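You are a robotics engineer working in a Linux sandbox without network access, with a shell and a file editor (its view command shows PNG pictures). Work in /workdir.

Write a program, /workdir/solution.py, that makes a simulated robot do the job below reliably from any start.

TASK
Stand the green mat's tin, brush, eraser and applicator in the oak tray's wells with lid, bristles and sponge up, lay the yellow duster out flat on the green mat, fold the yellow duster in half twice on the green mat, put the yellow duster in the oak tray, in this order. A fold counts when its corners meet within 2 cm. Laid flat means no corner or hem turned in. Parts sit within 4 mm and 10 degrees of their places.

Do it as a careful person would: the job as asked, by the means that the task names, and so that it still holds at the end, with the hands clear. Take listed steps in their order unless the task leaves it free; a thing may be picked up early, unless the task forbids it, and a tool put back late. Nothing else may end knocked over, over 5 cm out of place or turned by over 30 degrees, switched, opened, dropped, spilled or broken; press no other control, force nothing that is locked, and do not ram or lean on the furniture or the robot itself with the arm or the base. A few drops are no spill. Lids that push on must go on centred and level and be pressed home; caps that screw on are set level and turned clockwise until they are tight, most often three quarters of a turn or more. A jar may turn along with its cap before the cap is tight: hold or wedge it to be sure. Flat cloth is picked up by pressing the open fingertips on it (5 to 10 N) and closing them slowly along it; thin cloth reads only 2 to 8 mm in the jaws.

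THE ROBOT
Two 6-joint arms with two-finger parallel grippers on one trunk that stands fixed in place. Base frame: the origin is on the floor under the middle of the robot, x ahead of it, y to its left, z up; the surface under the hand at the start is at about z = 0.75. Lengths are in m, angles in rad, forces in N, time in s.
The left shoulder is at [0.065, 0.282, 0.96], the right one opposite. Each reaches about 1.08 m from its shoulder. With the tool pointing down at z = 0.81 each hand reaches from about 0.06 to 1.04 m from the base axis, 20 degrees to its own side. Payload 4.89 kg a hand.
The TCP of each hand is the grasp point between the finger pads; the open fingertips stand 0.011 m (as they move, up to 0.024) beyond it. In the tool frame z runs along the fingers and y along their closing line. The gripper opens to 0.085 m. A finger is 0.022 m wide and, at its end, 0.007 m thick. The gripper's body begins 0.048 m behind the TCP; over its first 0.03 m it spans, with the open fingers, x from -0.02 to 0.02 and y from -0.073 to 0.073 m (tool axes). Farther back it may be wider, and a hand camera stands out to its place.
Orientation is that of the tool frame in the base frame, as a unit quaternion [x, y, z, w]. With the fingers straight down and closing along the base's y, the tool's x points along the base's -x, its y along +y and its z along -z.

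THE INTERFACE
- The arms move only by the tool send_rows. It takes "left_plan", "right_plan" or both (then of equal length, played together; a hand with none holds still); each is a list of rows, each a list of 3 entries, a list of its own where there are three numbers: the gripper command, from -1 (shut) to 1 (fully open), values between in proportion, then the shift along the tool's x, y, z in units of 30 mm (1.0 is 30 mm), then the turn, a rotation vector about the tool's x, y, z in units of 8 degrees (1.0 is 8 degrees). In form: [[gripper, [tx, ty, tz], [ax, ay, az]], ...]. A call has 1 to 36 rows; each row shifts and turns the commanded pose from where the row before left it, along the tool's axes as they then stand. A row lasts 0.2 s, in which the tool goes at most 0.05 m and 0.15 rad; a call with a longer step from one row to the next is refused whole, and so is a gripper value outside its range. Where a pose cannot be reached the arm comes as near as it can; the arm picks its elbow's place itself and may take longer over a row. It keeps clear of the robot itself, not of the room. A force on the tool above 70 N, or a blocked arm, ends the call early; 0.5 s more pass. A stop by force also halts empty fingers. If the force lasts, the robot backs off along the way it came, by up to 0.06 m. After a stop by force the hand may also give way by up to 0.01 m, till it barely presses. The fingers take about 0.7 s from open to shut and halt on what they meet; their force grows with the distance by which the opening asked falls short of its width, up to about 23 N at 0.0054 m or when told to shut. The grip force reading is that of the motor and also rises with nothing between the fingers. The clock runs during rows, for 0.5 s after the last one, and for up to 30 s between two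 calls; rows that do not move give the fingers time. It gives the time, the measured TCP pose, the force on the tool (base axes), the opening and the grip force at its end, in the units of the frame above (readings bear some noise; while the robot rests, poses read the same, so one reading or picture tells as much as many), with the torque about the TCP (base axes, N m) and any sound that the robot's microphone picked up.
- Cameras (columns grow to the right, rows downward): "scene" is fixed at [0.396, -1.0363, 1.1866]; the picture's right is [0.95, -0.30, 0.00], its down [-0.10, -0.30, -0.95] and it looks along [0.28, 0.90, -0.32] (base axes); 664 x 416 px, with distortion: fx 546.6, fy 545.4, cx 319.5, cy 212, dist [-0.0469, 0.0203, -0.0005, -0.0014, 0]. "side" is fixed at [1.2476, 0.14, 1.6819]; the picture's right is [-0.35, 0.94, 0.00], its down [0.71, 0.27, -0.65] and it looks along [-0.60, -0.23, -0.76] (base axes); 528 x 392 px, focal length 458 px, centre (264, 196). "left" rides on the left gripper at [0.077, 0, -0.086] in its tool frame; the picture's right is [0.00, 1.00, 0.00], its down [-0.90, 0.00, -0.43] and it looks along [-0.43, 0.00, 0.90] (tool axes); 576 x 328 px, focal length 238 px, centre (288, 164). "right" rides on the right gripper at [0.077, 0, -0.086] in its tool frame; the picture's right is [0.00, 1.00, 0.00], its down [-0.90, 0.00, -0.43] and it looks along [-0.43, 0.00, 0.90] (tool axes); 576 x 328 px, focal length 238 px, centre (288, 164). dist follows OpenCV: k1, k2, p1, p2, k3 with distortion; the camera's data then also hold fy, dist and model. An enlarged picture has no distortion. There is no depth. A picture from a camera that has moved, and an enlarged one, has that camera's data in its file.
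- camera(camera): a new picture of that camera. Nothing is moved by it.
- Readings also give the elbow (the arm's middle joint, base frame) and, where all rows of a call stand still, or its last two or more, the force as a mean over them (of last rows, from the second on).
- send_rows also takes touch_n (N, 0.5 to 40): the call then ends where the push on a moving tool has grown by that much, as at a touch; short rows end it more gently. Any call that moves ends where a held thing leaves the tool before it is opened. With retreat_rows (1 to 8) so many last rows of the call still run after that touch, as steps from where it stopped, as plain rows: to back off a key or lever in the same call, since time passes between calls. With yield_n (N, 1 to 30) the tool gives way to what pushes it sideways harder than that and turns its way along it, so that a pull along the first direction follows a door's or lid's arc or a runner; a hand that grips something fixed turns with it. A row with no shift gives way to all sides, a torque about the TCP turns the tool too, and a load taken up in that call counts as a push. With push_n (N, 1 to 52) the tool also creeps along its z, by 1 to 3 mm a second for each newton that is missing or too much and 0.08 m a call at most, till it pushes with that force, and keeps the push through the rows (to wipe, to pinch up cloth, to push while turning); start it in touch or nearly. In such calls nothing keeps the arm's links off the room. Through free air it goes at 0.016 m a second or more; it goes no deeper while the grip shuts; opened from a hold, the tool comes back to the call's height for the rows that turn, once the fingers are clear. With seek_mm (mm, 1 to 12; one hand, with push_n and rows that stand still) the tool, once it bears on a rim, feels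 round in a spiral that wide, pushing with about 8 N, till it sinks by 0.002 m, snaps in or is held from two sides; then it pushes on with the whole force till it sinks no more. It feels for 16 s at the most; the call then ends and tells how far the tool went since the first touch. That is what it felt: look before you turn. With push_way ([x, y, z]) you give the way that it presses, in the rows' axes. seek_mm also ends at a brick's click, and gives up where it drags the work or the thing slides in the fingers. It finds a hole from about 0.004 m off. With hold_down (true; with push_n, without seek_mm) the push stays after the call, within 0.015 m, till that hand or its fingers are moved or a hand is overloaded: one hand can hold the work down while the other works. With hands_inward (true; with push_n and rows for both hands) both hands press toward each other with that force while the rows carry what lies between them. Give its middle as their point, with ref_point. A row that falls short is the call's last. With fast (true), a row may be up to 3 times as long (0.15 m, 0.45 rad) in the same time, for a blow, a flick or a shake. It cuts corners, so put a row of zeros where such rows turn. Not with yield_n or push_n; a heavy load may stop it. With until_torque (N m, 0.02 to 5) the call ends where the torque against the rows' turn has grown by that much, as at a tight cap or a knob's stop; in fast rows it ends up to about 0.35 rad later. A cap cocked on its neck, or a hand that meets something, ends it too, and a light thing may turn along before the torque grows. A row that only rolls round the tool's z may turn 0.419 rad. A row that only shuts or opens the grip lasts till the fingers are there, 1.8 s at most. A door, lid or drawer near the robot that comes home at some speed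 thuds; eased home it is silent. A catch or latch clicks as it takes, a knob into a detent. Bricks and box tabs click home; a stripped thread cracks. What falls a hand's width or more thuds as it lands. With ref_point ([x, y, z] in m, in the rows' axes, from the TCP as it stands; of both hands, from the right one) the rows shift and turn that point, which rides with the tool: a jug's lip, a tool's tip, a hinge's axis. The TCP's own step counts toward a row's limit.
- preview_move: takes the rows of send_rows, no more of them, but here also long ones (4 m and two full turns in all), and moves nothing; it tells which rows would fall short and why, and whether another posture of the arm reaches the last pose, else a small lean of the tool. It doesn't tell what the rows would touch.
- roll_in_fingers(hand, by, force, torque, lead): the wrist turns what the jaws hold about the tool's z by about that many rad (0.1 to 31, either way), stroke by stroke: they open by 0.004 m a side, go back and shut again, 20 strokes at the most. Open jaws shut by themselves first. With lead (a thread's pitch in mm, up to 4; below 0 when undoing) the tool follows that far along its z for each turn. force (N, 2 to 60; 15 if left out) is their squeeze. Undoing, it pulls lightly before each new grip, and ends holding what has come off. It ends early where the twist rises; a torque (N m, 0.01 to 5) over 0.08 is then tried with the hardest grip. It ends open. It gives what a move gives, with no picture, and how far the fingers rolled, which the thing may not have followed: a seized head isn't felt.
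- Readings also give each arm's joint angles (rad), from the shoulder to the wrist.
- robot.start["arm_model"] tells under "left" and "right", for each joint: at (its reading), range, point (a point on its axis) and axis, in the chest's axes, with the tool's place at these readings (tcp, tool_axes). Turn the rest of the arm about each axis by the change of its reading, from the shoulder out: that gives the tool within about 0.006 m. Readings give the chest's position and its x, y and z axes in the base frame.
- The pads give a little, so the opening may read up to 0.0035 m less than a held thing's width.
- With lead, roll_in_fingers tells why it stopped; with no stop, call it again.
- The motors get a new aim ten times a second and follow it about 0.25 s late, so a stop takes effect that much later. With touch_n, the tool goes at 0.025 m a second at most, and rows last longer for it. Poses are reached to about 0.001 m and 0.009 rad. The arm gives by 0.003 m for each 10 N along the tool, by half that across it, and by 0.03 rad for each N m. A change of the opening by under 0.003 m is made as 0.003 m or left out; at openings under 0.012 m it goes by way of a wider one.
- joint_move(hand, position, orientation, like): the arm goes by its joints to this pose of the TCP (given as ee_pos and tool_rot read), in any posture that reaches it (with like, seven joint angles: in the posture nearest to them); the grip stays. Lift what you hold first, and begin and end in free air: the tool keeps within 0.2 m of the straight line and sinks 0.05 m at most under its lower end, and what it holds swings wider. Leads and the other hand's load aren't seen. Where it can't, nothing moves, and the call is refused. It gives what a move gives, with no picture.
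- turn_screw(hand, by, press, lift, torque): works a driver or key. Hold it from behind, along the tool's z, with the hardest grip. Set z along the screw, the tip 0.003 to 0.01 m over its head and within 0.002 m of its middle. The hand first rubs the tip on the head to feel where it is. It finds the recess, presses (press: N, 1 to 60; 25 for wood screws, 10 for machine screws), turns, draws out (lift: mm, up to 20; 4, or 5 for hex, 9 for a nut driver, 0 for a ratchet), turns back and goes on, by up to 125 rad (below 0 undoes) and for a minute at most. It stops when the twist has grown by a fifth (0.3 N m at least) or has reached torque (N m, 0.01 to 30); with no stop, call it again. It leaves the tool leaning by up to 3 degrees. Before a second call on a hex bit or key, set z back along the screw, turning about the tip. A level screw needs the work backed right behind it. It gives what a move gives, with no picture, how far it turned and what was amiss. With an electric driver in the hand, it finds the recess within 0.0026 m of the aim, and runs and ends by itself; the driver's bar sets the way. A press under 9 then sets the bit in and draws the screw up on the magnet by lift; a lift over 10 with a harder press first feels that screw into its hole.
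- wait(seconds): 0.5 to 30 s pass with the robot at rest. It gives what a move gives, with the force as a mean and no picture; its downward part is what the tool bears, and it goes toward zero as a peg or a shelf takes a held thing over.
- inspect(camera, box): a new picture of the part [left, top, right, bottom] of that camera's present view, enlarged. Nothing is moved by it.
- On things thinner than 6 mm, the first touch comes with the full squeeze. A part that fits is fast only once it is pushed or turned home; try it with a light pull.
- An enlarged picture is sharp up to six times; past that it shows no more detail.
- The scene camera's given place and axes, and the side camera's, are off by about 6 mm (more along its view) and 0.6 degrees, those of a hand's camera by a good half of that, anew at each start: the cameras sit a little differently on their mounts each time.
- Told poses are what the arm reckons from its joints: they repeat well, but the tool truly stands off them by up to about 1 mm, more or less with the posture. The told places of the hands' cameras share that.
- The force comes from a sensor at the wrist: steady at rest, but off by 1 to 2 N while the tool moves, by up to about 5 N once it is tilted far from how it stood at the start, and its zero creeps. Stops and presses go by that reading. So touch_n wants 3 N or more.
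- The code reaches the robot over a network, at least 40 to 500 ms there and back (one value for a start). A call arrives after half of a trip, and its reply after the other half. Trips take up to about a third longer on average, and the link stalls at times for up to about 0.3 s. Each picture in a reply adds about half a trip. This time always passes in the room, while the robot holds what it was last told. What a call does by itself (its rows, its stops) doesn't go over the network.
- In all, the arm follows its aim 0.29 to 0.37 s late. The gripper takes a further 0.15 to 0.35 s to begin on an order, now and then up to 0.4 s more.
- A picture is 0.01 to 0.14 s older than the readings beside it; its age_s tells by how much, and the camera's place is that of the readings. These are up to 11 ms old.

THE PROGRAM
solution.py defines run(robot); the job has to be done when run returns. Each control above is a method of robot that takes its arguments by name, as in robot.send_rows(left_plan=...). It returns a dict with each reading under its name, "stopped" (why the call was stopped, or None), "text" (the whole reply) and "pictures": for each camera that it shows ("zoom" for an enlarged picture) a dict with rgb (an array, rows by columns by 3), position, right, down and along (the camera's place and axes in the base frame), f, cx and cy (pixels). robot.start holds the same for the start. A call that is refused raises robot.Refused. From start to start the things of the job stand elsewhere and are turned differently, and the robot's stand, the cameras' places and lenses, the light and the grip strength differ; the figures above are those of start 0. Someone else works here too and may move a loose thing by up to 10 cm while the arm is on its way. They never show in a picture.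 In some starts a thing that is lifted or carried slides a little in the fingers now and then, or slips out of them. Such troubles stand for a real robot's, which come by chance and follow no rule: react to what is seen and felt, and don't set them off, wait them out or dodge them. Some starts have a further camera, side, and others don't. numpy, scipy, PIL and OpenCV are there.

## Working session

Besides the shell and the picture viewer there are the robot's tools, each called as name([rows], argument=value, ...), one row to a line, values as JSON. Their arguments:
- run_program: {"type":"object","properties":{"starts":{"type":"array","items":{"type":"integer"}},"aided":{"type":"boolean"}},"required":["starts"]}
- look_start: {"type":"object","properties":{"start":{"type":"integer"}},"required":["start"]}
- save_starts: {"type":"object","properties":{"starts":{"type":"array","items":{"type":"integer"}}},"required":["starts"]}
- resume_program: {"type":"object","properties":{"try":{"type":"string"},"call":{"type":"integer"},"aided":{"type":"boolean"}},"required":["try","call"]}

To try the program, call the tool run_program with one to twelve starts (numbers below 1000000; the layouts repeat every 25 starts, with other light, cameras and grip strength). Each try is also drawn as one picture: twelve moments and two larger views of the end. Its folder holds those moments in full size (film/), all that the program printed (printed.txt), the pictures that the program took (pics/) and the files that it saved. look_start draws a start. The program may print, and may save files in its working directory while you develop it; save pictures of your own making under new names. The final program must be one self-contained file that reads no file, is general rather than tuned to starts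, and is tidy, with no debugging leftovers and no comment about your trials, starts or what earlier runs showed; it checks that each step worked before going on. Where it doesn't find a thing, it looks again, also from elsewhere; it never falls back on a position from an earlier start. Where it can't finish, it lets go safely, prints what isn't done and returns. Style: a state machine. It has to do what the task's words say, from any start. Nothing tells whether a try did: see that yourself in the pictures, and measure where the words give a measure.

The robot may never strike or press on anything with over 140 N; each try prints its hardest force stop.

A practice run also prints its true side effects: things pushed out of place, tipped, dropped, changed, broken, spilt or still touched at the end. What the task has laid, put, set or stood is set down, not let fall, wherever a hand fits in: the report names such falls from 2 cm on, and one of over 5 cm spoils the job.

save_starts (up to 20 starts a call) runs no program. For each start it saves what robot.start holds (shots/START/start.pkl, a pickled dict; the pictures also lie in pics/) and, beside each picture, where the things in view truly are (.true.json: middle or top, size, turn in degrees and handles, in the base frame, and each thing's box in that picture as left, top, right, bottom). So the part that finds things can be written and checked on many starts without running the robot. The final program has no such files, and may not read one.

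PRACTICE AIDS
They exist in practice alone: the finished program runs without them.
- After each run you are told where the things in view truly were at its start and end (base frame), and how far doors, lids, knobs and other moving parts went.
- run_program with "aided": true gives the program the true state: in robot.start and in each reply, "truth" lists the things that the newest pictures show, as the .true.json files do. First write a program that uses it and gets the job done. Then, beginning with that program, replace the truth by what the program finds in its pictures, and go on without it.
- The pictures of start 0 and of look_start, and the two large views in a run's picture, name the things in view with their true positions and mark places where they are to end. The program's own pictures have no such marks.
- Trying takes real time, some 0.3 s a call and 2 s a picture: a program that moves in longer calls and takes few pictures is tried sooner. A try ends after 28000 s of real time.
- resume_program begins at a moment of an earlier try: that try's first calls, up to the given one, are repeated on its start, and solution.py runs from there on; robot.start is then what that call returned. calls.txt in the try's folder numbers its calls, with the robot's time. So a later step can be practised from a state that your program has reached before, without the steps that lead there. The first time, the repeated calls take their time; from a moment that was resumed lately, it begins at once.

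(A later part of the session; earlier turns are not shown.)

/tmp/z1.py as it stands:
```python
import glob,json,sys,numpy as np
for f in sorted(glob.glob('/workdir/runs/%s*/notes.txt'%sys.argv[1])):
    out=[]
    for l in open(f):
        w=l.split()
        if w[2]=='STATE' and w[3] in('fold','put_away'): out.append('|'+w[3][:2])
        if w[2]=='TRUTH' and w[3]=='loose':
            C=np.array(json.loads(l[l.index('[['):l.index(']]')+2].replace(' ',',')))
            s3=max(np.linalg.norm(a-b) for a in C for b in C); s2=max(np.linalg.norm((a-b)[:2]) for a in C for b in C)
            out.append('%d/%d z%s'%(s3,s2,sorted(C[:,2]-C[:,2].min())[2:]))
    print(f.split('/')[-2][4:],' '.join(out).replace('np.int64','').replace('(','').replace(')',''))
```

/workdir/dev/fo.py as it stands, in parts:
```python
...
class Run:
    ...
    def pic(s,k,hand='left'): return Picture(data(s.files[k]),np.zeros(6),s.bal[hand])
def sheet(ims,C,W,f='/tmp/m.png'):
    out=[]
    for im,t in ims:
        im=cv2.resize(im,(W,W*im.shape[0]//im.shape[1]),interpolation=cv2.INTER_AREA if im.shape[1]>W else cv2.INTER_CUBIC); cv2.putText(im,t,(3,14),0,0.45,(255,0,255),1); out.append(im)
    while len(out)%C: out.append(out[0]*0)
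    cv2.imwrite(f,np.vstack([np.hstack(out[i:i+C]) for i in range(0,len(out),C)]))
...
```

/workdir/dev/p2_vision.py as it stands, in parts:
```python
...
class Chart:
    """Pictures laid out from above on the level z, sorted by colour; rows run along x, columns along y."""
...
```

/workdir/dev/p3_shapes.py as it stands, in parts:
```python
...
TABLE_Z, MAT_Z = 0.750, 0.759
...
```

View /tmp/m.png

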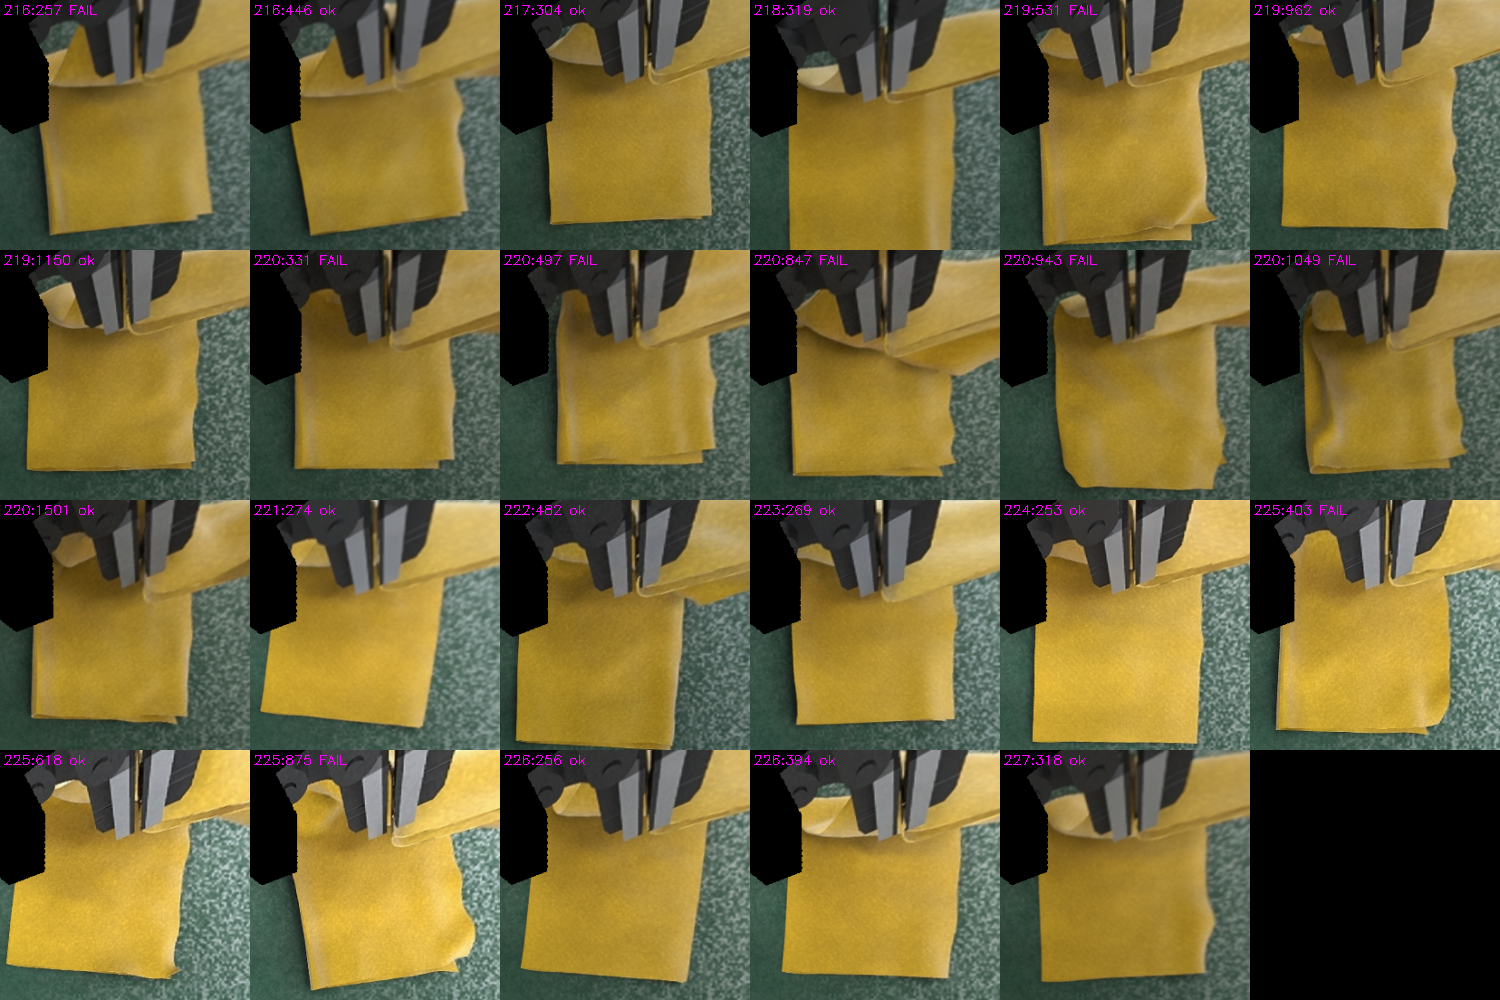

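```bash
cd /workdir/dev; cat /tmp/s1.py; python3 /tmp/s1.py 08 | cut -c1-220; grep -h -A14 -m1 "STATE fold$" /workdir/runs/086_start102/notes.txt | cut -c1-220;  grep -h -B3 -m1 "STATE fold$" /workdir/runs/086_start102/notes.txt | cut -c1-220
```

```text
import glob,json,sys,numpy as np,math,re
rows=[]
for pat in sys.argv[1:]:
 for f in sorted(glob.glob('/workdir/runs/%s*/notes.txt'%pat)):
    T={}
    for l in open(f):
        w=l.split()
        if w[2]=='strip': T={'a':float(w[-1])}
        if w[2]=='clamp': T['gap']=float(w[-1])
        if w[2]=='TRUTH' and 'a' in T:
            k=w[3] if not(w[3]=='hang' and 'strip' not in T) else 'hang0'
            if k not in T: T[k]=np.array(json.loads(l[l.index('[['):l.index(']]')+2].replace(' ',',')),float)
        if w[2]=='resting':
            S=T['strip']; o=np.argsort(S[:,0]); near=sorted(o[:2],key=lambda i:S[i,2]); far=[next(j for j in o[2:] if (j-i)%4 in(1,3)) for i in near]
            a=T['a']; h=a-0.5; A=np.array([math.cos(h),math.sin(h),0]); B=np.array([-A[1],A[0],0])
            fl=T['flag'][near[1]]-T['flag'][near[0]]; cl=T['clamp'][near[1]]-T['clamp'][near[0]]; hg=T['hang'][near[1]]-T['hang'][near[0]]
            hv=T['hover'][far[1]]-T['hover'][far[0]]; st=S[near[1]]-S[near[0]]; sf=S[far[1]]-S[far[0]]
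            print(f.split('/')[-2][:3],f.split('/')[-2][9:],'a%.1f'%a,'strip near',st[:2],'far',sf[:2],'flag A,B,z',np.round([fl@A,fl@B,fl[2]]),'clamp',np.round([cl@A,cl[2]]),'hang dz',hg[2],'hover far',hv,'est %.0f'%(float(w[-1])*1000) if 'stagger' in l else '')
            rows.append([fl@A,fl@B,fl[2],cl@A,cl[2],hg[2],*hv])
R=np.array(rows); print(R.mean(0).round(1),R.std(0).round(1)); np.save('/tmp/R.npy',R)
082 18 a-0.2 strip near [-5.  2.] far [  0. -16.] flag A,B,z [-4. 23. -6.] clamp [-3. -5.] hang dz 2.0 hover far [ 0. -5. 11.] est 1
082 18 a-0.2 strip near [10. -2.] far [ 8. -3.] flag A,B,z [  8. -17.   4.] clamp [21. 11.] hang dz -15.0 hover far [-10.  11.   4.] est 16
084 100 a-0.2 strip near [0. 1.] far [2. 5.] flag A,B,z [  3. -28.   4.] clamp [3. 0.] hang dz -5.0 hover far [1. 5. 0.] est 5
084 100 a-0.2 strip near [5. 2.] far [1. 0.] flag A,B,z [ -3. -12.  11.] clamp [-6. 11.] hang dz 9.0 hover far [ 5. -7.  0.] est 8
084 101 a-0.2 strip near [ 7. 18.] far [-7.  6.] flag A,B,z [ 10. -38.  12.] clamp [25. 13.] hang dz -18.0 hover far [ 0. 14.  8.] est 9
084 105 a-0.2 strip near [3. 3.] far [-1.  2.] flag A,B,z [  1. -41.   9.] clamp [4. 6.] hang dz -1.0 hover far [ -2.  11. -10.] est 2
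084 105 a-0.2 strip near [3. 1.] far [9. 0.] flag A,B,z [  6. -42.   5.] clamp [6. 0.] hang dz -5.0 hover far [ -9.   2. -10.] est 20
084 106 a-0.2 strip near [3. 3.] far [0. 0.] flag A,B,z [  4. -45.   4.] clamp [3. 0.] hang dz -5.0 hover far [ 3.  2. -1.] est 3
084 107 a-0.2 strip near [-1. -1.] far [-2.  1.] flag A,B,z [  5. -32.  -3.] clamp [ 3. -2.] hang dz -4.0 hover far [ 3.  5. -1.] est 7
084 107 a-0.2 strip near [13.  3.] far [1. 1.] flag A,B,z [13. -8.  9.] clamp [32. 13.] hang dz 129.0 hover far [ 40. -89.   8.] est 2
084 112 a-0.2 strip near [12. -1.] far [9. 0.] flag A,B,z [ 27. -26.   5.] clamp [26. 10.] hang dz -18.0 hover far [-16.  18.   0.] est 30
084 112 a-0.2 strip near [-19.  -8.] far [-3.  1.] flag A,B,z [-21. -25.   1.] clamp [-23.  -5.] hang dz 15.0 hover far [13. -4.  0.] est 16
084 114 a-0.2 strip near [0. 3.] far [0. 8.] flag A,B,z [ -3. -25.   2.] clamp [0. 2.] hang dz -1.0 hover far [4. 4. 0.] est 4
084 114 a-0.2 strip near [ 1. 12.] far [ 0. 11.] flag A,B,z [ -2. -52.   8.] clamp [-0.  5.] hang dz -2.0 hover far [0. 9. 0.] est 8
084 118 a-0.2 strip near [ 4. -4.] far [ -3. -11.] flag A,B,z [ 15.  39. -14.] clamp [20.  3.] hang dz -14.0 hover far [-4.  6.  9.] est 1
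084 120 a-0.2 strip near [-3.  5.] far [1. 3.] flag A,B,z [ -5. -53.   6.] clamp [-4.  2.] hang dz -3.0 hover far [6. 2. 0.] est 4
086 102 a-0.2 strip near [2. 2.] far [3. 3.] flag A,B,z [  4. -28.   2.] clamp [8. 0.] hang dz -8.0 hover far [-4. 10.  0.] est 15
086 102 a-0.2 strip near [8. 4.] far [5. 1.] flag A,B,z [ 8. -1.  5.] clamp [8. 4.] hang dz -6.0 hover far [-12.  18.  -1.] est 25
086 108 a-0.2 strip near [0. 6.] far [2. 6.] flag A,B,z [ -3. -37.  10.] clamp [-4.  5.] hang dz 3.0 hover far [ 8. -2.  0.] est 9
086 109 a-0.2 strip near [-1.  1.] far [-3.  8.] flag A,B,z [ -5. -42.   9.] clamp [-2.  5.] hang dz 2.0 hover far [ 2.  6. -1.] est 7
086 109 a-0.2 strip near [-5.  1.] far [-10.   1.] flag A,B,z [ -4. -32.   1.] clamp [-4.  7.] hang dz 3.0 hover far [11.  0. -2.] est 5
086 110 a-0.2 strip near [3. 3.] far [-1.  6.] flag A,B,z [  9. -23.   2.] clamp [8. 0.] hang dz -9.0 hover far [-10.  18.  -1.] est 24
086 110 a-0.2 strip near [-7.  6.] far [0. 8.] flag A,B,z [ -7. -31.   0.] clamp [1. 5.] hang dz -3.0 hover far [5. 7. 0.] est 8
086 111 a-0.2 strip near [2. 2.] far [2. 1.] flag A,B,z [  3. -26.   1.] clamp [2. 0.] hang dz -3.0 hover far [ 1.  2. -1.] est 3
086 113 a-0.2 strip near [-13.   4.] far [-11.   4.] flag A,B,z [-11. -35.  10.] clamp [-9.  4.] hang dz 4.0 hover far [14.  1.  0.] est 12
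086 115 a-0.2 strip near [4. 4.] far [5. 6.] flag A,B,z [  5. -37.   8.] clamp [3. 2.] hang dz -5.0 hover far [0. 3. 0.] est 4
086 115 a-0.2 strip near [10. -1.] far [11.  1.] flag A,B,z [ 11. -12.   7.] clamp [8. 4.] hang dz -7.0 hover far [-19.   4. -17.] est 33
086 117 a-0.2 strip near [ 1. -5.] far [-6.  7.] flag A,B,z [ -1. -17.  -5.] clamp [1. 1.] hang dz -2.0 hover far [ 7.  5. -2.] est 4
086 119 a-0.2 strip near [1. 1.] far [ 2. -2.] flag A,B,z [  5. -12.  -1.] clamp [ 4. -1.] hang dz -6.0 hover far [-3.  3.  0.] est 7
086 119 a-0.2 strip near [ 2. -4.] far [ 4. -3.] flag A,B,z [ -1. -22.  -2.] clamp [0. 7.] hang dz 1.0 hover far [ 2. -5.  0.] est 7
086 128 a-0.2 strip near [-7.  2.] far [2. 3.] flag A,B,z [ -9. -24.   4.] clamp [-3.  5.] hang dz 0.0 hover far [ 3.  0. -1.] est 4
086 128 a-0.2 strip near [-6. -3.] far [-5.  1.] flag A,B,z [ -0. -34.  -3.] clamp [-1.  1.] hang dz -1.0 hover far [3. 8. 2.] est 7
086 129 a-0.2 strip near [-3. -2.] far [-4.  3.] flag A,B,z [ -4. -17.  -4.] clamp [22. -7.] hang dz -20.0 hover far [11.  1.  0.] est 10
086 148 a-0.2 strip near [1. 7.] far [1. 7.] flag A,B,z [  5. -37.   6.] clamp [8. 2.] hang dz -6.0 hover far [-5. 17.  0.] est 21
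[  1.7 -24.9   3.1   4.6   3.2   0.    1.4   2.4  -0.2] [ 8.5 18.5  5.6 10.8  4.8 23.6 10.2 17.2  5. ]
319 t=632 STATE fold
319 t=632 strip [-0.04 -0.07] -0.2
325 t=651 pinched 0 [[right 0.04 0 0.0024] [left 0.04 0 0.002]] [0.002 0.002]
328 t=658    TRUTH hang [[925 -313 789] [635 -260 790] [633 -272 792] [925 -329 794]] open 0.09 top 0.935 d01 12 23 30 02 13 [295 12 298 17 295 298]
332 t=667    TRUTH strip [[939 -254 760] [647 -198 761] [649 -196 768] [942 -251 771]] open 0.51 top 0.78 d01 12 23 30 02 13 [297 8 298 12 296 300]
334 t=675 flag [0.6891 -0.1524 0.9141] [0.6664 -0.1417 0.809]
336 t=675    TRUTH flag [[920 -231 760] [673 -122 787] [658 -146 789] [921 -226 772]] open 0.31 top 0.927 d01 12 23 30 02 13 [271 28 275 13 277 269]
338 t=680 clamp [0.6819 -0.1576 0.7976] 0.002
340 t=680    TRUTH clamp [[920 -231 760] [659 -137 786] [664 -143 786] [921 -226 772]] open 0.3 top 0.927 d01 12 23 30 02 13 [279 8 270 13 272 277]
344 t=691    TRUTH hang [[560 -196 793] [535 -222 1080] [539 -224 1072] [573 -182 788]] open 0.08 top 1.085 d01 12 23 30 02 13 [289 9 289 20 281 297]
346 t=699    TRUTH hover [[671 -214 760] [738 -222 861] [743 -224 854] [667 -204 760]] open 0.28 top 0.865 d01 12 23 30 02 13 [121 9 123 11 119 125]
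347 t=699 resting [0.6702 -0.2031] [0.6645 -0.07275] [-5.332 -59.13] [-11 71.25] 0.1305 stagger 0.01536
348 t=702 down [0.6806 -0.08048 0.7741] [0.6995 -0.1953 0.7781]
349 t=702    TRUTH down [[671 -214 760] [680 -209 796] [685 -212 790] [667 -204 760]] open 0.25 top 0.801 d01 12 23 30 02 13 [37 8 36 11 33 39]
351 t=707 STATE check_fold
305 t=603 STATE smooth
318 t=632 box [0.7947 -0.1907] 0.2451 [299.0 296.5] corners [[-0.8872 2.333] [-4.185 -0.03745] [-2.553 -0.8752] [-0.2796 2.577]] fill 1.002
319 t=632    TRUTH box [[942 -338 760] [942 -40 760] [648 -41 769] [651 -339 770]] open 0.98 top 0.772 d01 12 23 30 02 13 [298 294 298 291 418 417]
319 t=632 STATE fold
```

```bash
cd /workdir/dev; python3 /tmp/z1.py 086 | cut -c1-200; cat > /tmp/l3.py <<'EOF'
from fo import *
ims=[]
for n in (216,219,220,222,226,227):
    r=Run(f'090_start{n}')
    ks=[k for k,(f,m,c) in enumerate(zip(r.files,r.meta,r.calls)) if 'zoom' in f and c[1]>450 and 560<m['f']<720]
    last=[k for k,(f,m,c) in enumerate(zip(r.files,r.meta,r.calls)) if 'zoom' in f and m['position'][2]<0.96 and m['along'][1]<-0.4][-1]
    print(n,[(k,r.calls[k][0],round(r.meta[k]['f']),np.round(r.meta[k]['position'],2).tolist()) for k in range(last+1,len(r.files)-4)])
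    ks=[k for k in ks if k>last]
    for k in (ks[0],ks[-1]-1,ks[-1]):
        ims.append((cv2.resize(cv2.imread(r.files[k]),(576,328)),f'{n}:{r.calls[k][0]}'))
sheet(ims,3,480)
EOF
./py /tmp/l3.py
```

```text
start102 |fo 13/12 z[4, 5] |fo
start108 |fo 11/8 z[4, 8] 11/8 z[4, 8] |pu 8/3 z[3, 8]
start109 |fo 26/26 z[3, 5] 26/26 z[2, 5] 28/28 z[0, 3] |pu 17/17 z[0, 2] |fo 14/10 z[13, 14] 14/10 z[12, 13] |pu 14/3 z[11, 14]
start110 |fo |fo 10/8 z[2, 8] 10/8 z[2, 8] |pu
start111 |fo 8/7 z[5, 5] 8/7 z[5, 5] |pu 6/2 z[5, 6]
start113 |fo 13/13 z[2, 3] 13/13 z[2, 2] |pu 13/13 z[2, 2]
start115 |fo 6/6 z[2, 2] 8/7 z[2, 5] |pu 17/5 z[2, 17] 8/7 z[3, 4] 8/7 z[3, 4] |fo
start117 |fo 13/9 z[10, 11] 13/10 z[9, 9] |pu
start119 |fo 8/7 z[5, 6] 8/7 z[5, 6] |pu 13/6 z[12, 13] 7/6 z[4, 5] 7/6 z[4, 5] |fo 9/6 z[6, 7]
start128 |fo 9/2 z[3, 9] 8/2 z[3, 8] |pu 14/6 z[2, 13] 10/6 z[2, 8] 10/6 z[2, 8] |fo
start129 |fo
start148 |fo 21/21 z[0, 8] 21/21 z[0, 8] 21/21 z[0, 7] |pu 15/15 z[0, 7]
216 [(77, 452, 405, [0.64, -0.29, 1.04]), (78, 455, 630, [0.59, -0.36, 0.96]), (79, 464, 409, [0.64, -0.3, 1.04]), (80, 467, 636, [0.59, -0.36, 0.96]), (81, 470, 342, [0.72, -0.03, 0.99]), (82, 486, 405, [0.86, -0.02, 1.05]), (83, 490, 627, [0.91, -0.08, 0.97]), (84, 493, 346, [0.72, -0.02, 1.0])]
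219 [(188, 1156, 407, [0.75, -0.18, 1.04]), (189, 1159, 630, [0.69, -0.24, 0.96]), (190, 1168, 407, [0.75, -0.18, 1.04]), (191, 1171, 631, [0.69, -0.24, 0.96]), (192, 1174, 346, [0.82, 0.07, 0.99]), (193, 1190, 405, [0.96, 0.07, 1.05]), (194, 1194, 626, [0.99, 0.06, 0.96]), (195, 1203, 407, [0.96, 0.08, 1.05]), (196, 1207, 636, [0.99, 0.06, 0.96]), (197, 1216, 410, [0.96, 0.07, 1.05]), (198, 1220, 636, [0.99, 0.06, 0.96]), (199, 1223, 351, [0.82, 0.07, 1.0])]
220 [(197, 1507, 409, [0.69, -0.28, 1.04]), (198, 1510, 633, [0.63, -0.33, 0.96]), (199, 1519, 408, [0.69, -0.28, 1.04]), (200, 1522, 631, [0.62, -0.33, 0.96]), (201, 1531, 407, [0.68, -0.28, 1.04]), (202, 1534, 631, [0.62, -0.33, 0.96]), (203, 1537, 350, [0.77, -0.03, 1.0]), (204, 1553, 404, [0.91, -0.03, 1.05]), (205, 1557, 626, [0.96, -0.08, 0.96]), (206, 1560, 344, [0.77, -0.02, 0.99])]
222 [(79, 488, 405, [0.73, -0.17, 1.04]), (80, 491, 630, [0.67, -0.22, 0.96]), (81, 500, 406, [0.73, -0.17, 1.04]), (82, 503, 631, [0.67, -0.22, 0.96]), (83, 506, 343, [0.82, 0.07, 0.99]), (84, 522, 401, [0.96, 0.07, 1.05]), (85, 525, 391, [0.96, 0.1, 1.14]), (86, 529, 621, [0.99, 0.07, 0.95]), (87, 538, 404, [0.96, 0.07, 1.05]), (88, 542, 624, [0.98, 0.06, 0.96]), (89, 551, 405, [0.96, 0.08, 1.05]), (90, 555, 626, [0.98, 0.06, 0.96]), (91, 558, 348, [0.82, 0.08, 1.0])]
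226 [(68, 400, 411, [0.74, -0.13, 1.05]), (69, 403, 636, [0.69, -0.19, 0.96]), (70, 406, 341, [0.82, 0.13, 0.99]), (71, 422, 407, [0.93, 0.14, 1.05]), (72, 425, 633, [0.98, 0.08, 0.96]), (73, 428, 350, [0.82, 0.13, 1.0])]
227 [(64, 324, 405, [0.74, -0.13, 1.04]), (65, 327, 630, [0.68, -0.19, 0.96]), (66, 330, 342, [0.82, 0.12, 0.99]), (67, 346, 406, [0.96, 0.12, 1.05]), (68, 350, 630, [0.98, 0.08, 0.96]), (69, 353, 348, [0.82, 0.12, 0.99])]
```

View /tmp/m.png

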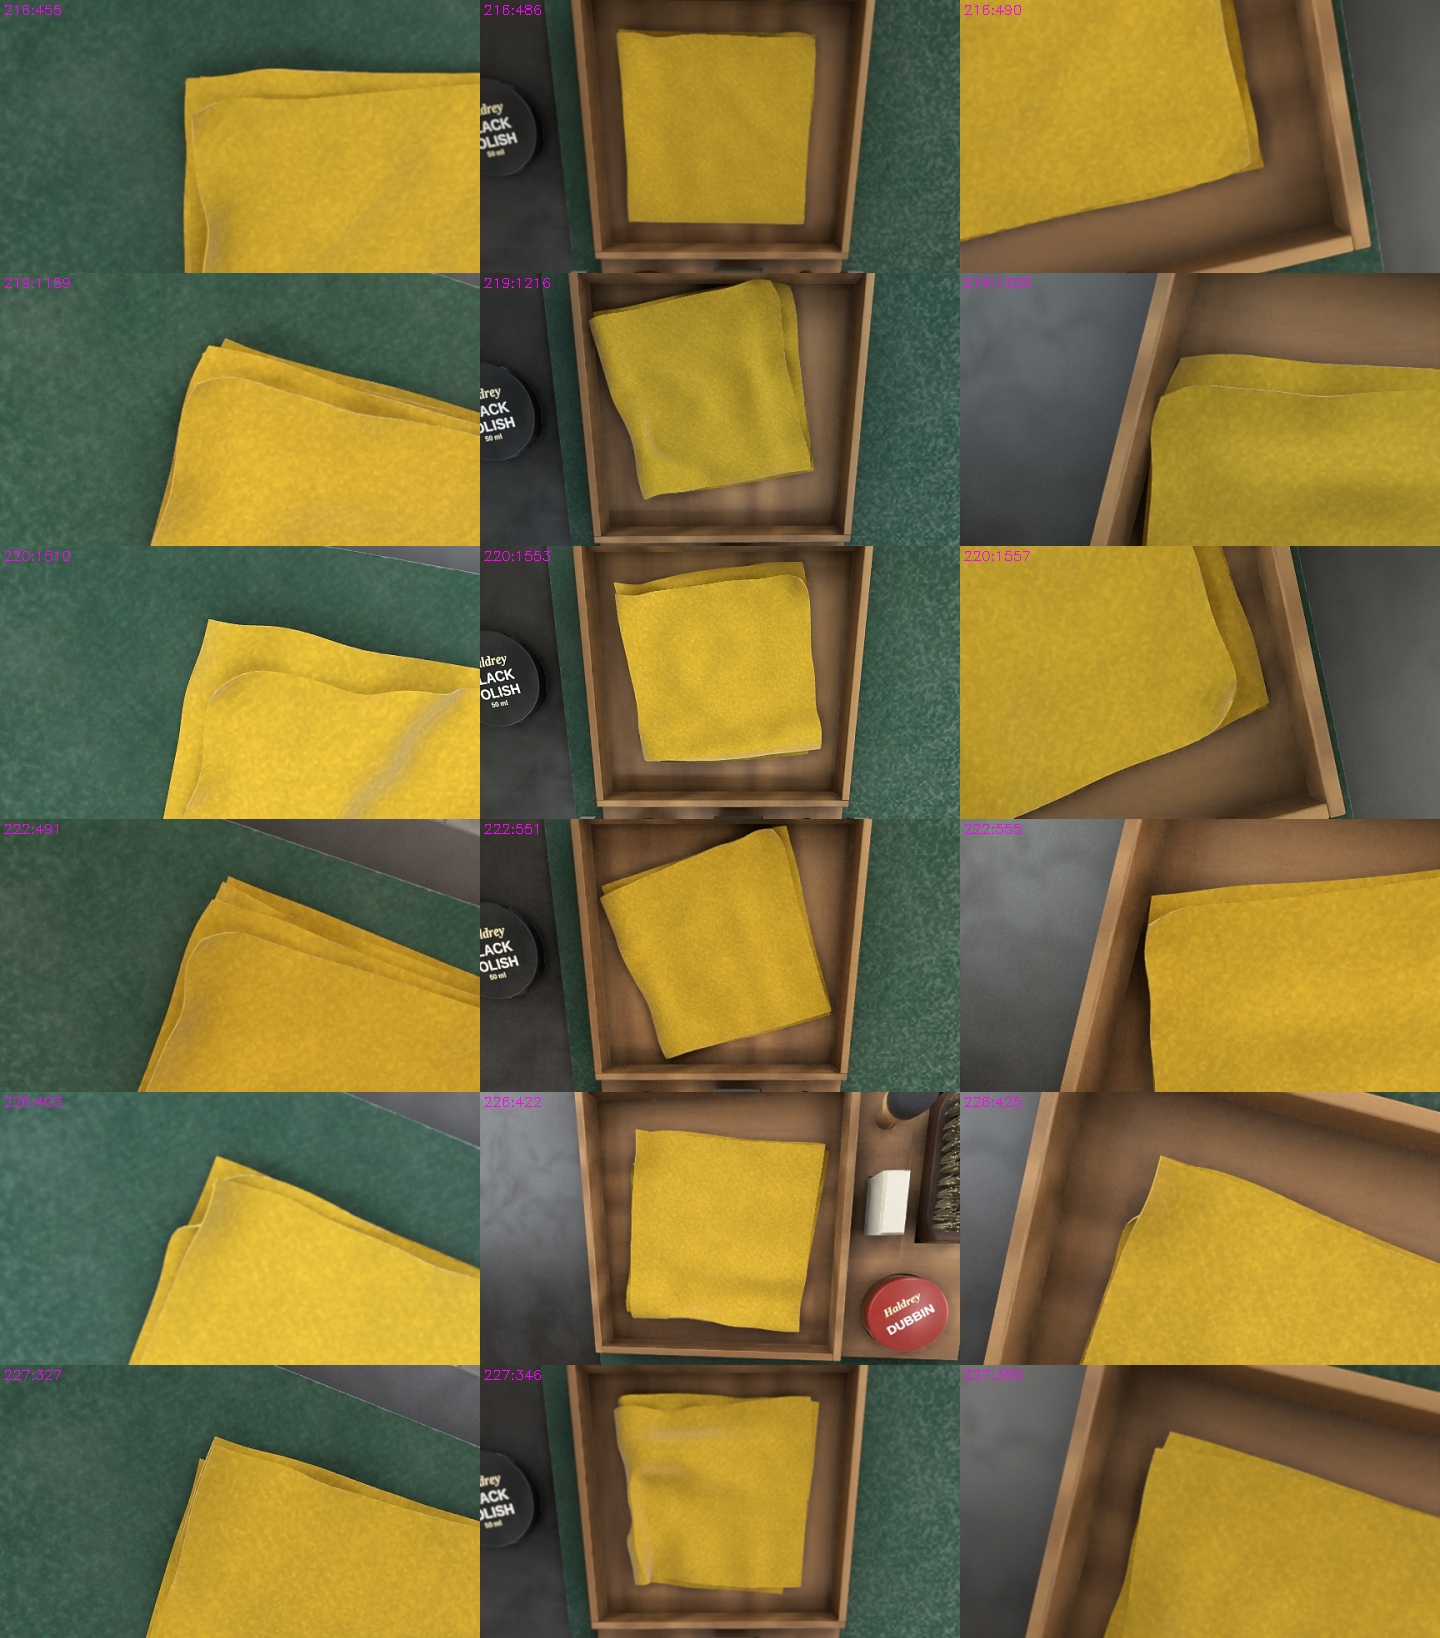

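```bash
cd /workdir/dev; cat > /tmp/s3.py <<'EOF'
import glob,json,sys,numpy as np,math,re
np.set_printoptions(suppress=True,linewidth=170)
def arr(l): return np.array(json.loads(l[l.index('[['):l.index(']]')+2].replace(' ',',')),float)
rows=[]
for pat in sys.argv[1:]:
 for f in sorted(glob.glob('/workdir/runs/%s*/notes.txt'%pat)):
    T={}; flat=None
    for l in open(f):
        w=l.split()
        if w[2]=='box' and 'corners' in l: ang=math.radians(float(w[5])); size=np.array([float(w[6][1:]),float(w[7][:-1])]); dev=arr(l); cen=np.array([float(w[3][1:]),float(w[4][:-1])])*1000
        if w[2]=='TRUTH' and w[3]=='box': flat=arr(l)
        if w[2]=='strip' and flat is not None: T={'a':float(w[-1]),'flat':flat,'ang':ang,'est':(dev+size/2)*np.array([(-1,-1),(1,-1),(1,1),(-1,1)]),'cen':cen,'size':size}
        if w[2]=='pinched' and 'a' in T and 'pin' not in T: T['pin']=l[l.rindex('['):].strip()
        if w[2]=='TRUTH' and 'a' in T:
            k=w[3] if not(w[3]=='hang' and 'strip' not in T) else 'hang0'
            if k not in T: T[k]=arr(l)
        if w[2]=='resting' and 'a' in T:
            S=T['strip']; o=np.argsort(S[:,0]); near=sorted(o[:2],key=lambda i:S[i,2]); far=[next(j for j in o[2:] if (j-i)%4 in(1,3)) for i in near]
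            R=lambda a:np.array([[math.cos(a),math.sin(a)],[-math.sin(a),math.cos(a)]])
            F=(T['flat'][:,:2]-T['cen'])@R(T['ang']).T
            idx=[int(np.argmax(F@w_)) for w_ in((-1,-1),(1,-1),(1,1),(-1,1))]; Fo=F[idx]
            skew=lambda C:(C[1,1]-C[0,1],C[2,1]-C[3,1], (C[3,0]+C[2,0]-C[0,0]-C[1,0])/2)
            nl,fl,nr,fr=idx[3],idx[2],idx[0],idx[1]
            Rs=R(T['a']); d=lambda K,i,j:np.round(Rs@(T[K][i]-T[K][j])[:2])
            st,sf=d('strip',nl,fl),d('strip',nr,fr); h0,h1=d('hang0',nl,fl),d('hang0',nr,fr)
            sk=skew(Fo); se=skew(T['est'])
            hv=T['hover'][nr]-T['hover'][fr]
            print(f.split('/')[-2][:3],f.split('/')[-2][9:].ljust(3),'size',np.round(T['size']),'true skew R,L %3.0f %3.0f'%(sk[0]+sk[2],sk[1]+sk[2]),'est %3.0f %3.0f'%(se[0]+se[2],se[1]+se[2]),'z',(T['flat'][idx,2]-760).astype(int),'hang0',h0[0],h1[0],'strip',st,sf,'hover',hv[:2], 'dz',T['hang'][nl,2]-T['hang'][fl,2])
            rows.append([sk[1]+sk[2],sk[0]+sk[2],se[1]+se[2],se[0]+se[2],h0[0],h1[0],*st,*sf,*hv[:2],T['hang'][nl,2]-T['hang'][fl,2],T['size'][0]])
R=np.array(rows); R=R[np.abs(R[:,12])<50]; print('tL tR eL eR h0 h1 nx ny fx fy hx hy dz size'); print(R.mean(0).round(1),R.std(0).round(1)); print(np.corrcoef(R.T).round(2)[[6,8,10,11,12]])
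EOF
python3 /tmp/s3.py 08
```

```text
082 18  size [298. 294.] true skew R,L  -4  -5 est  -2  -2 z [14  6  0  0] hang0 2.0 -5.0 strip [ 5. -1.] [-3. 16.] hover [0. 5.] dz -2.0
082 18  size [289. 296.] true skew R,L   9  11 est  13   9 z [9 0 0 7] hang0 8.0 9.0 strip [10.  0.] [ 8. -1.] hover [-10.  11.] dz -15.0
084 100 size [300. 297.] true skew R,L  -3  -0 est   1  -3 z [10  0  0  9] hang0 -1.0 0.0 strip [-0.  1.] [1. 5.] hover [1. 5.] dz -5.0
084 100 size [298. 289.] true skew R,L  -3   6 est  -4   4 z [1 0 2 6] hang0 1.0 4.0 strip [5. 3.] [1. 0.] hover [ 5. -7.] dz 9.0
084 101 size [288. 294.] true skew R,L  -5   2 est  -1  -3 z [11  0  0 15] hang0 0.0 -8.0 strip [ 3. 19.] [-8.  4.] hover [ 0. 14.] dz -18.0
084 105 size [298. 294.] true skew R,L   4   5 est  -3  -3 z [ 1 13  0 10] hang0 2.0 4.0 strip [2. 4.] [-1.  2.] hover [-2. 11.] dz -1.0
084 105 size [298. 296.] true skew R,L  13   6 est   8   2 z [ 5 15  6 10] hang0 2.0 12.0 strip [3. 2.] [9. 2.] hover [-9.  2.] dz -5.0
084 106 size [297. 296.] true skew R,L  -4   3 est  -5  -1 z [ 0  0  4 10] hang0 -0.0 -2.0 strip [2. 4.] [0. 0.] hover [3. 2.] dz -5.0
084 107 size [296. 293.] true skew R,L  -4  -3 est  -3  -0 z [0 0 5 2] hang0 -1.0 -3.0 strip [-1. -1.] [-2.  1.] hover [3. 5.] dz -4.0
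084 107 size [294. 297.] true skew R,L   4  17 est   3  14 z [ 4  4  0 -1] hang0 10.0 2.0 strip [12.  6.] [1. 1.] hover [ 40. -89.] dz 129.0
084 112 size [295. 296.] true skew R,L   8  11 est   8   3 z [ 5  0  0 14] hang0 17.0 10.0 strip [12.  1.] [9. 2.] hover [-16.  18.] dz -18.0
084 112 size [297. 296.] true skew R,L  -6 -10 est  -5  -8 z [2 0 0 1] hang0 -20.0 -3.0 strip [-17. -12.] [-3.  0.] hover [13. -4.] dz 15.0
084 114 size [298. 296.] true skew R,L  -5  -7 est  -1  -8 z [10  0  0  9] hang0 -6.0 -1.0 strip [-1.  3.] [-2.  8.] hover [4. 4.] dz -1.0
084 114 size [294. 296.] true skew R,L  -4  -6 est   0  -7 z [13  0  7 13] hang0 -6.0 -3.0 strip [-1. 12.] [-2. 11.] hover [0. 9.] dz -2.0
084 118 size [292. 296.] true skew R,L  -3  -4 est  -1  -6 z [15  7  0  6] hang0 -17.0 -2.0 strip [-5.  3.] [ 1. 11.] hover [ 4. -6.] dz 14.0
084 120 size [295. 297.] true skew R,L  -8 -18 est  -1 -11 z [10  0 17  9] hang0 -14.0 -1.0 strip [-4.  4.] [0. 3.] hover [6. 2.] dz -3.0
086 102 size [299. 296.] true skew R,L  -0  -0 est   3  -3 z [10  0  0  9] hang0 0.0 3.0 strip [2. 2.] [2. 4.] hover [-4. 10.] dz -8.0
086 102 size [298. 294.] true skew R,L  17  11 est  12   4 z [ 3 12  0 10] hang0 7.0 9.0 strip [7. 6.] [5. 2.] hover [-12.  18.] dz -6.0
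086 108 size [297. 297.] true skew R,L  -4  -3 est   0  -5 z [11  0  0  9] hang0 -3.0 1.0 strip [-1.  6.] [1. 6.] hover [ 8. -2.] dz 3.0
086 109 size [297. 296.] true skew R,L  -3  -1 est  -0  -4 z [ 9  0  0 10] hang0 -4.0 -6.0 strip [-1.  1.] [-5.  7.] hover [2. 6.] dz 2.0
086 109 size [289. 297.] true skew R,L -15  -5 est -17  -9 z [0 0 0 9] hang0 -8.0 -10.0 strip [-5. -0.] [-10.  -1.] hover [11.  0.] dz 3.0
086 110 size [296. 297.] true skew R,L  -5   2 est  -2  -1 z [9 0 0 9] hang0 0.0 -0.0 strip [2. 4.] [-2.  6.] hover [-10.  18.] dz -9.0
086 110 size [295. 298.] true skew R,L  -9 -22 est  -3 -16 z [12  0 10  9] hang0 -15.0 -1.0 strip [-8.  4.] [-2.  8.] hover [5. 7.] dz -3.0
086 111 size [296. 296.] true skew R,L  -4  -0 est  -4  -4 z [4 0 1 8] hang0 -2.0 1.0 strip [2. 2.] [2. 1.] hover [1. 2.] dz -3.0
086 113 size [285. 288.] true skew R,L -18 -23 est -18 -21 z [1 0 1 0] hang0 -16.0 -14.0 strip [-14.   1.] [-12.   2.] hover [14.  1.] dz 4.0
086 115 size [295. 293.] true skew R,L   2   7 est   5   4 z [ 9  0  0 11] hang0 1.0 3.0 strip [3. 5.] [4. 7.] hover [0. 3.] dz -5.0
086 115 size [293. 294.] true skew R,L  15  10 est  11   7 z [5 9 0 8] hang0 10.0 19.0 strip [10.  1.] [11.  3.] hover [-19.   4.] dz -7.0
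086 117 size [296. 298.] true skew R,L -14  -5 est -10  -5 z [9 1 0 3] hang0 -1.0 -7.0 strip [ 2. -5.] [-7.  6.] hover [7. 5.] dz -2.0
086 119 size [297. 297.] true skew R,L   2   2 est   1  -4 z [ 0  0  0 10] hang0 -2.0 -1.0 strip [1. 1.] [ 2. -2.] hover [-3.  3.] dz -6.0
086 119 size [296. 294.] true skew R,L   3  -5 est   5  -7 z [0 0 0 4] hang0 -4.0 6.0 strip [ 3. -4.] [ 5. -2.] hover [ 2. -5.] dz 1.0
086 128 size [298. 297.] true skew R,L  -6 -11 est  -1  -8 z [10  0  6  4] hang0 -12.0 1.0 strip [-7.  1.] [1. 3.] hover [3. 0.] dz 0.0
086 128 size [294. 297.] true skew R,L -10  -6 est -10  -8 z [1 0 0 6] hang0 -6.0 -5.0 strip [-5. -4.] [-5.  0.] hover [3. 8.] dz -1.0
086 129 size [295. 293.] true skew R,L  -3   3 est   0   2 z [ 4  0 -1 10] hang0 -4.0 -1.0 strip [-3. -3.] [-5.  2.] hover [11.  1.] dz -20.0
086 148 size [298. 295.] true skew R,L  -1  -1 est   4  -2 z [11  0  1  9] hang0 -4.0 -2.0 strip [-0.  7.] [-0.  7.] hover [-5. 17.] dz -6.0
tL tR eL eR h0 h1 nx ny fx fy hx hy dz size
[ -1.7  -2.1  -3.5  -0.6  -2.9   0.2   0.    2.   -0.2   3.7   0.5   5.1  -3.2 295.3] [8.5 7.9 6.  6.9 7.8 6.5 6.  5.1 5.2 4.1 7.7 6.7 7.7 3.4]
[[ 0.81  0.7   0.81  0.67  0.94  0.65  1.    0.28  0.64 -0.01 -0.79  0.43 -0.57  0.16]
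 [ 0.59  0.87  0.64  0.86  0.57  0.94  0.64 -0.    1.   -0.15 -0.75  0.1  -0.23  0.35]
 [-0.69 -0.81 -0.67 -0.77 -0.78 -0.76 -0.79 -0.26 -0.75  0.    1.   -0.63  0.52 -0.15]
 [ 0.34  0.3   0.28  0.33  0.52  0.14  0.43  0.41  0.1   0.14 -0.63  1.   -0.65  0.  ]
 [-0.47 -0.36 -0.48 -0.45 -0.64 -0.28 -0.57 -0.33 -0.23  0.11  0.52 -0.65  1.    0.09]]
```

```bash
cd /workdir/dev; cat > /tmp/l4.py <<'EOF'
from fo import *
ims=[]
for n in map(int,sys.argv[2:]):
    r=Run(f'090_start{n}')
    for k,(f,m,c) in enumerate(zip(r.files,r.meta,r.calls)):
        if 'zoom' in f and c[1]>int(sys.argv[1]) and m['position'][2]>1.16:
            p=r.pic(k); ch=Chart([p],r.mat+(-0.04,-0.1),0.25,MAT_Z+.003,0.003)
            ims.append((np.ascontiguousarray(np.clip(ch.rgb*ch.seen[...,None],0,255).astype(np.uint8)[::-1,::-1,::-1]),f'{n}:{c[1]:.0f}'))
print(len(ims)); sheet(ims,11,140)
EOF
./py /tmp/l4.py 290 225
```

```text
62
```

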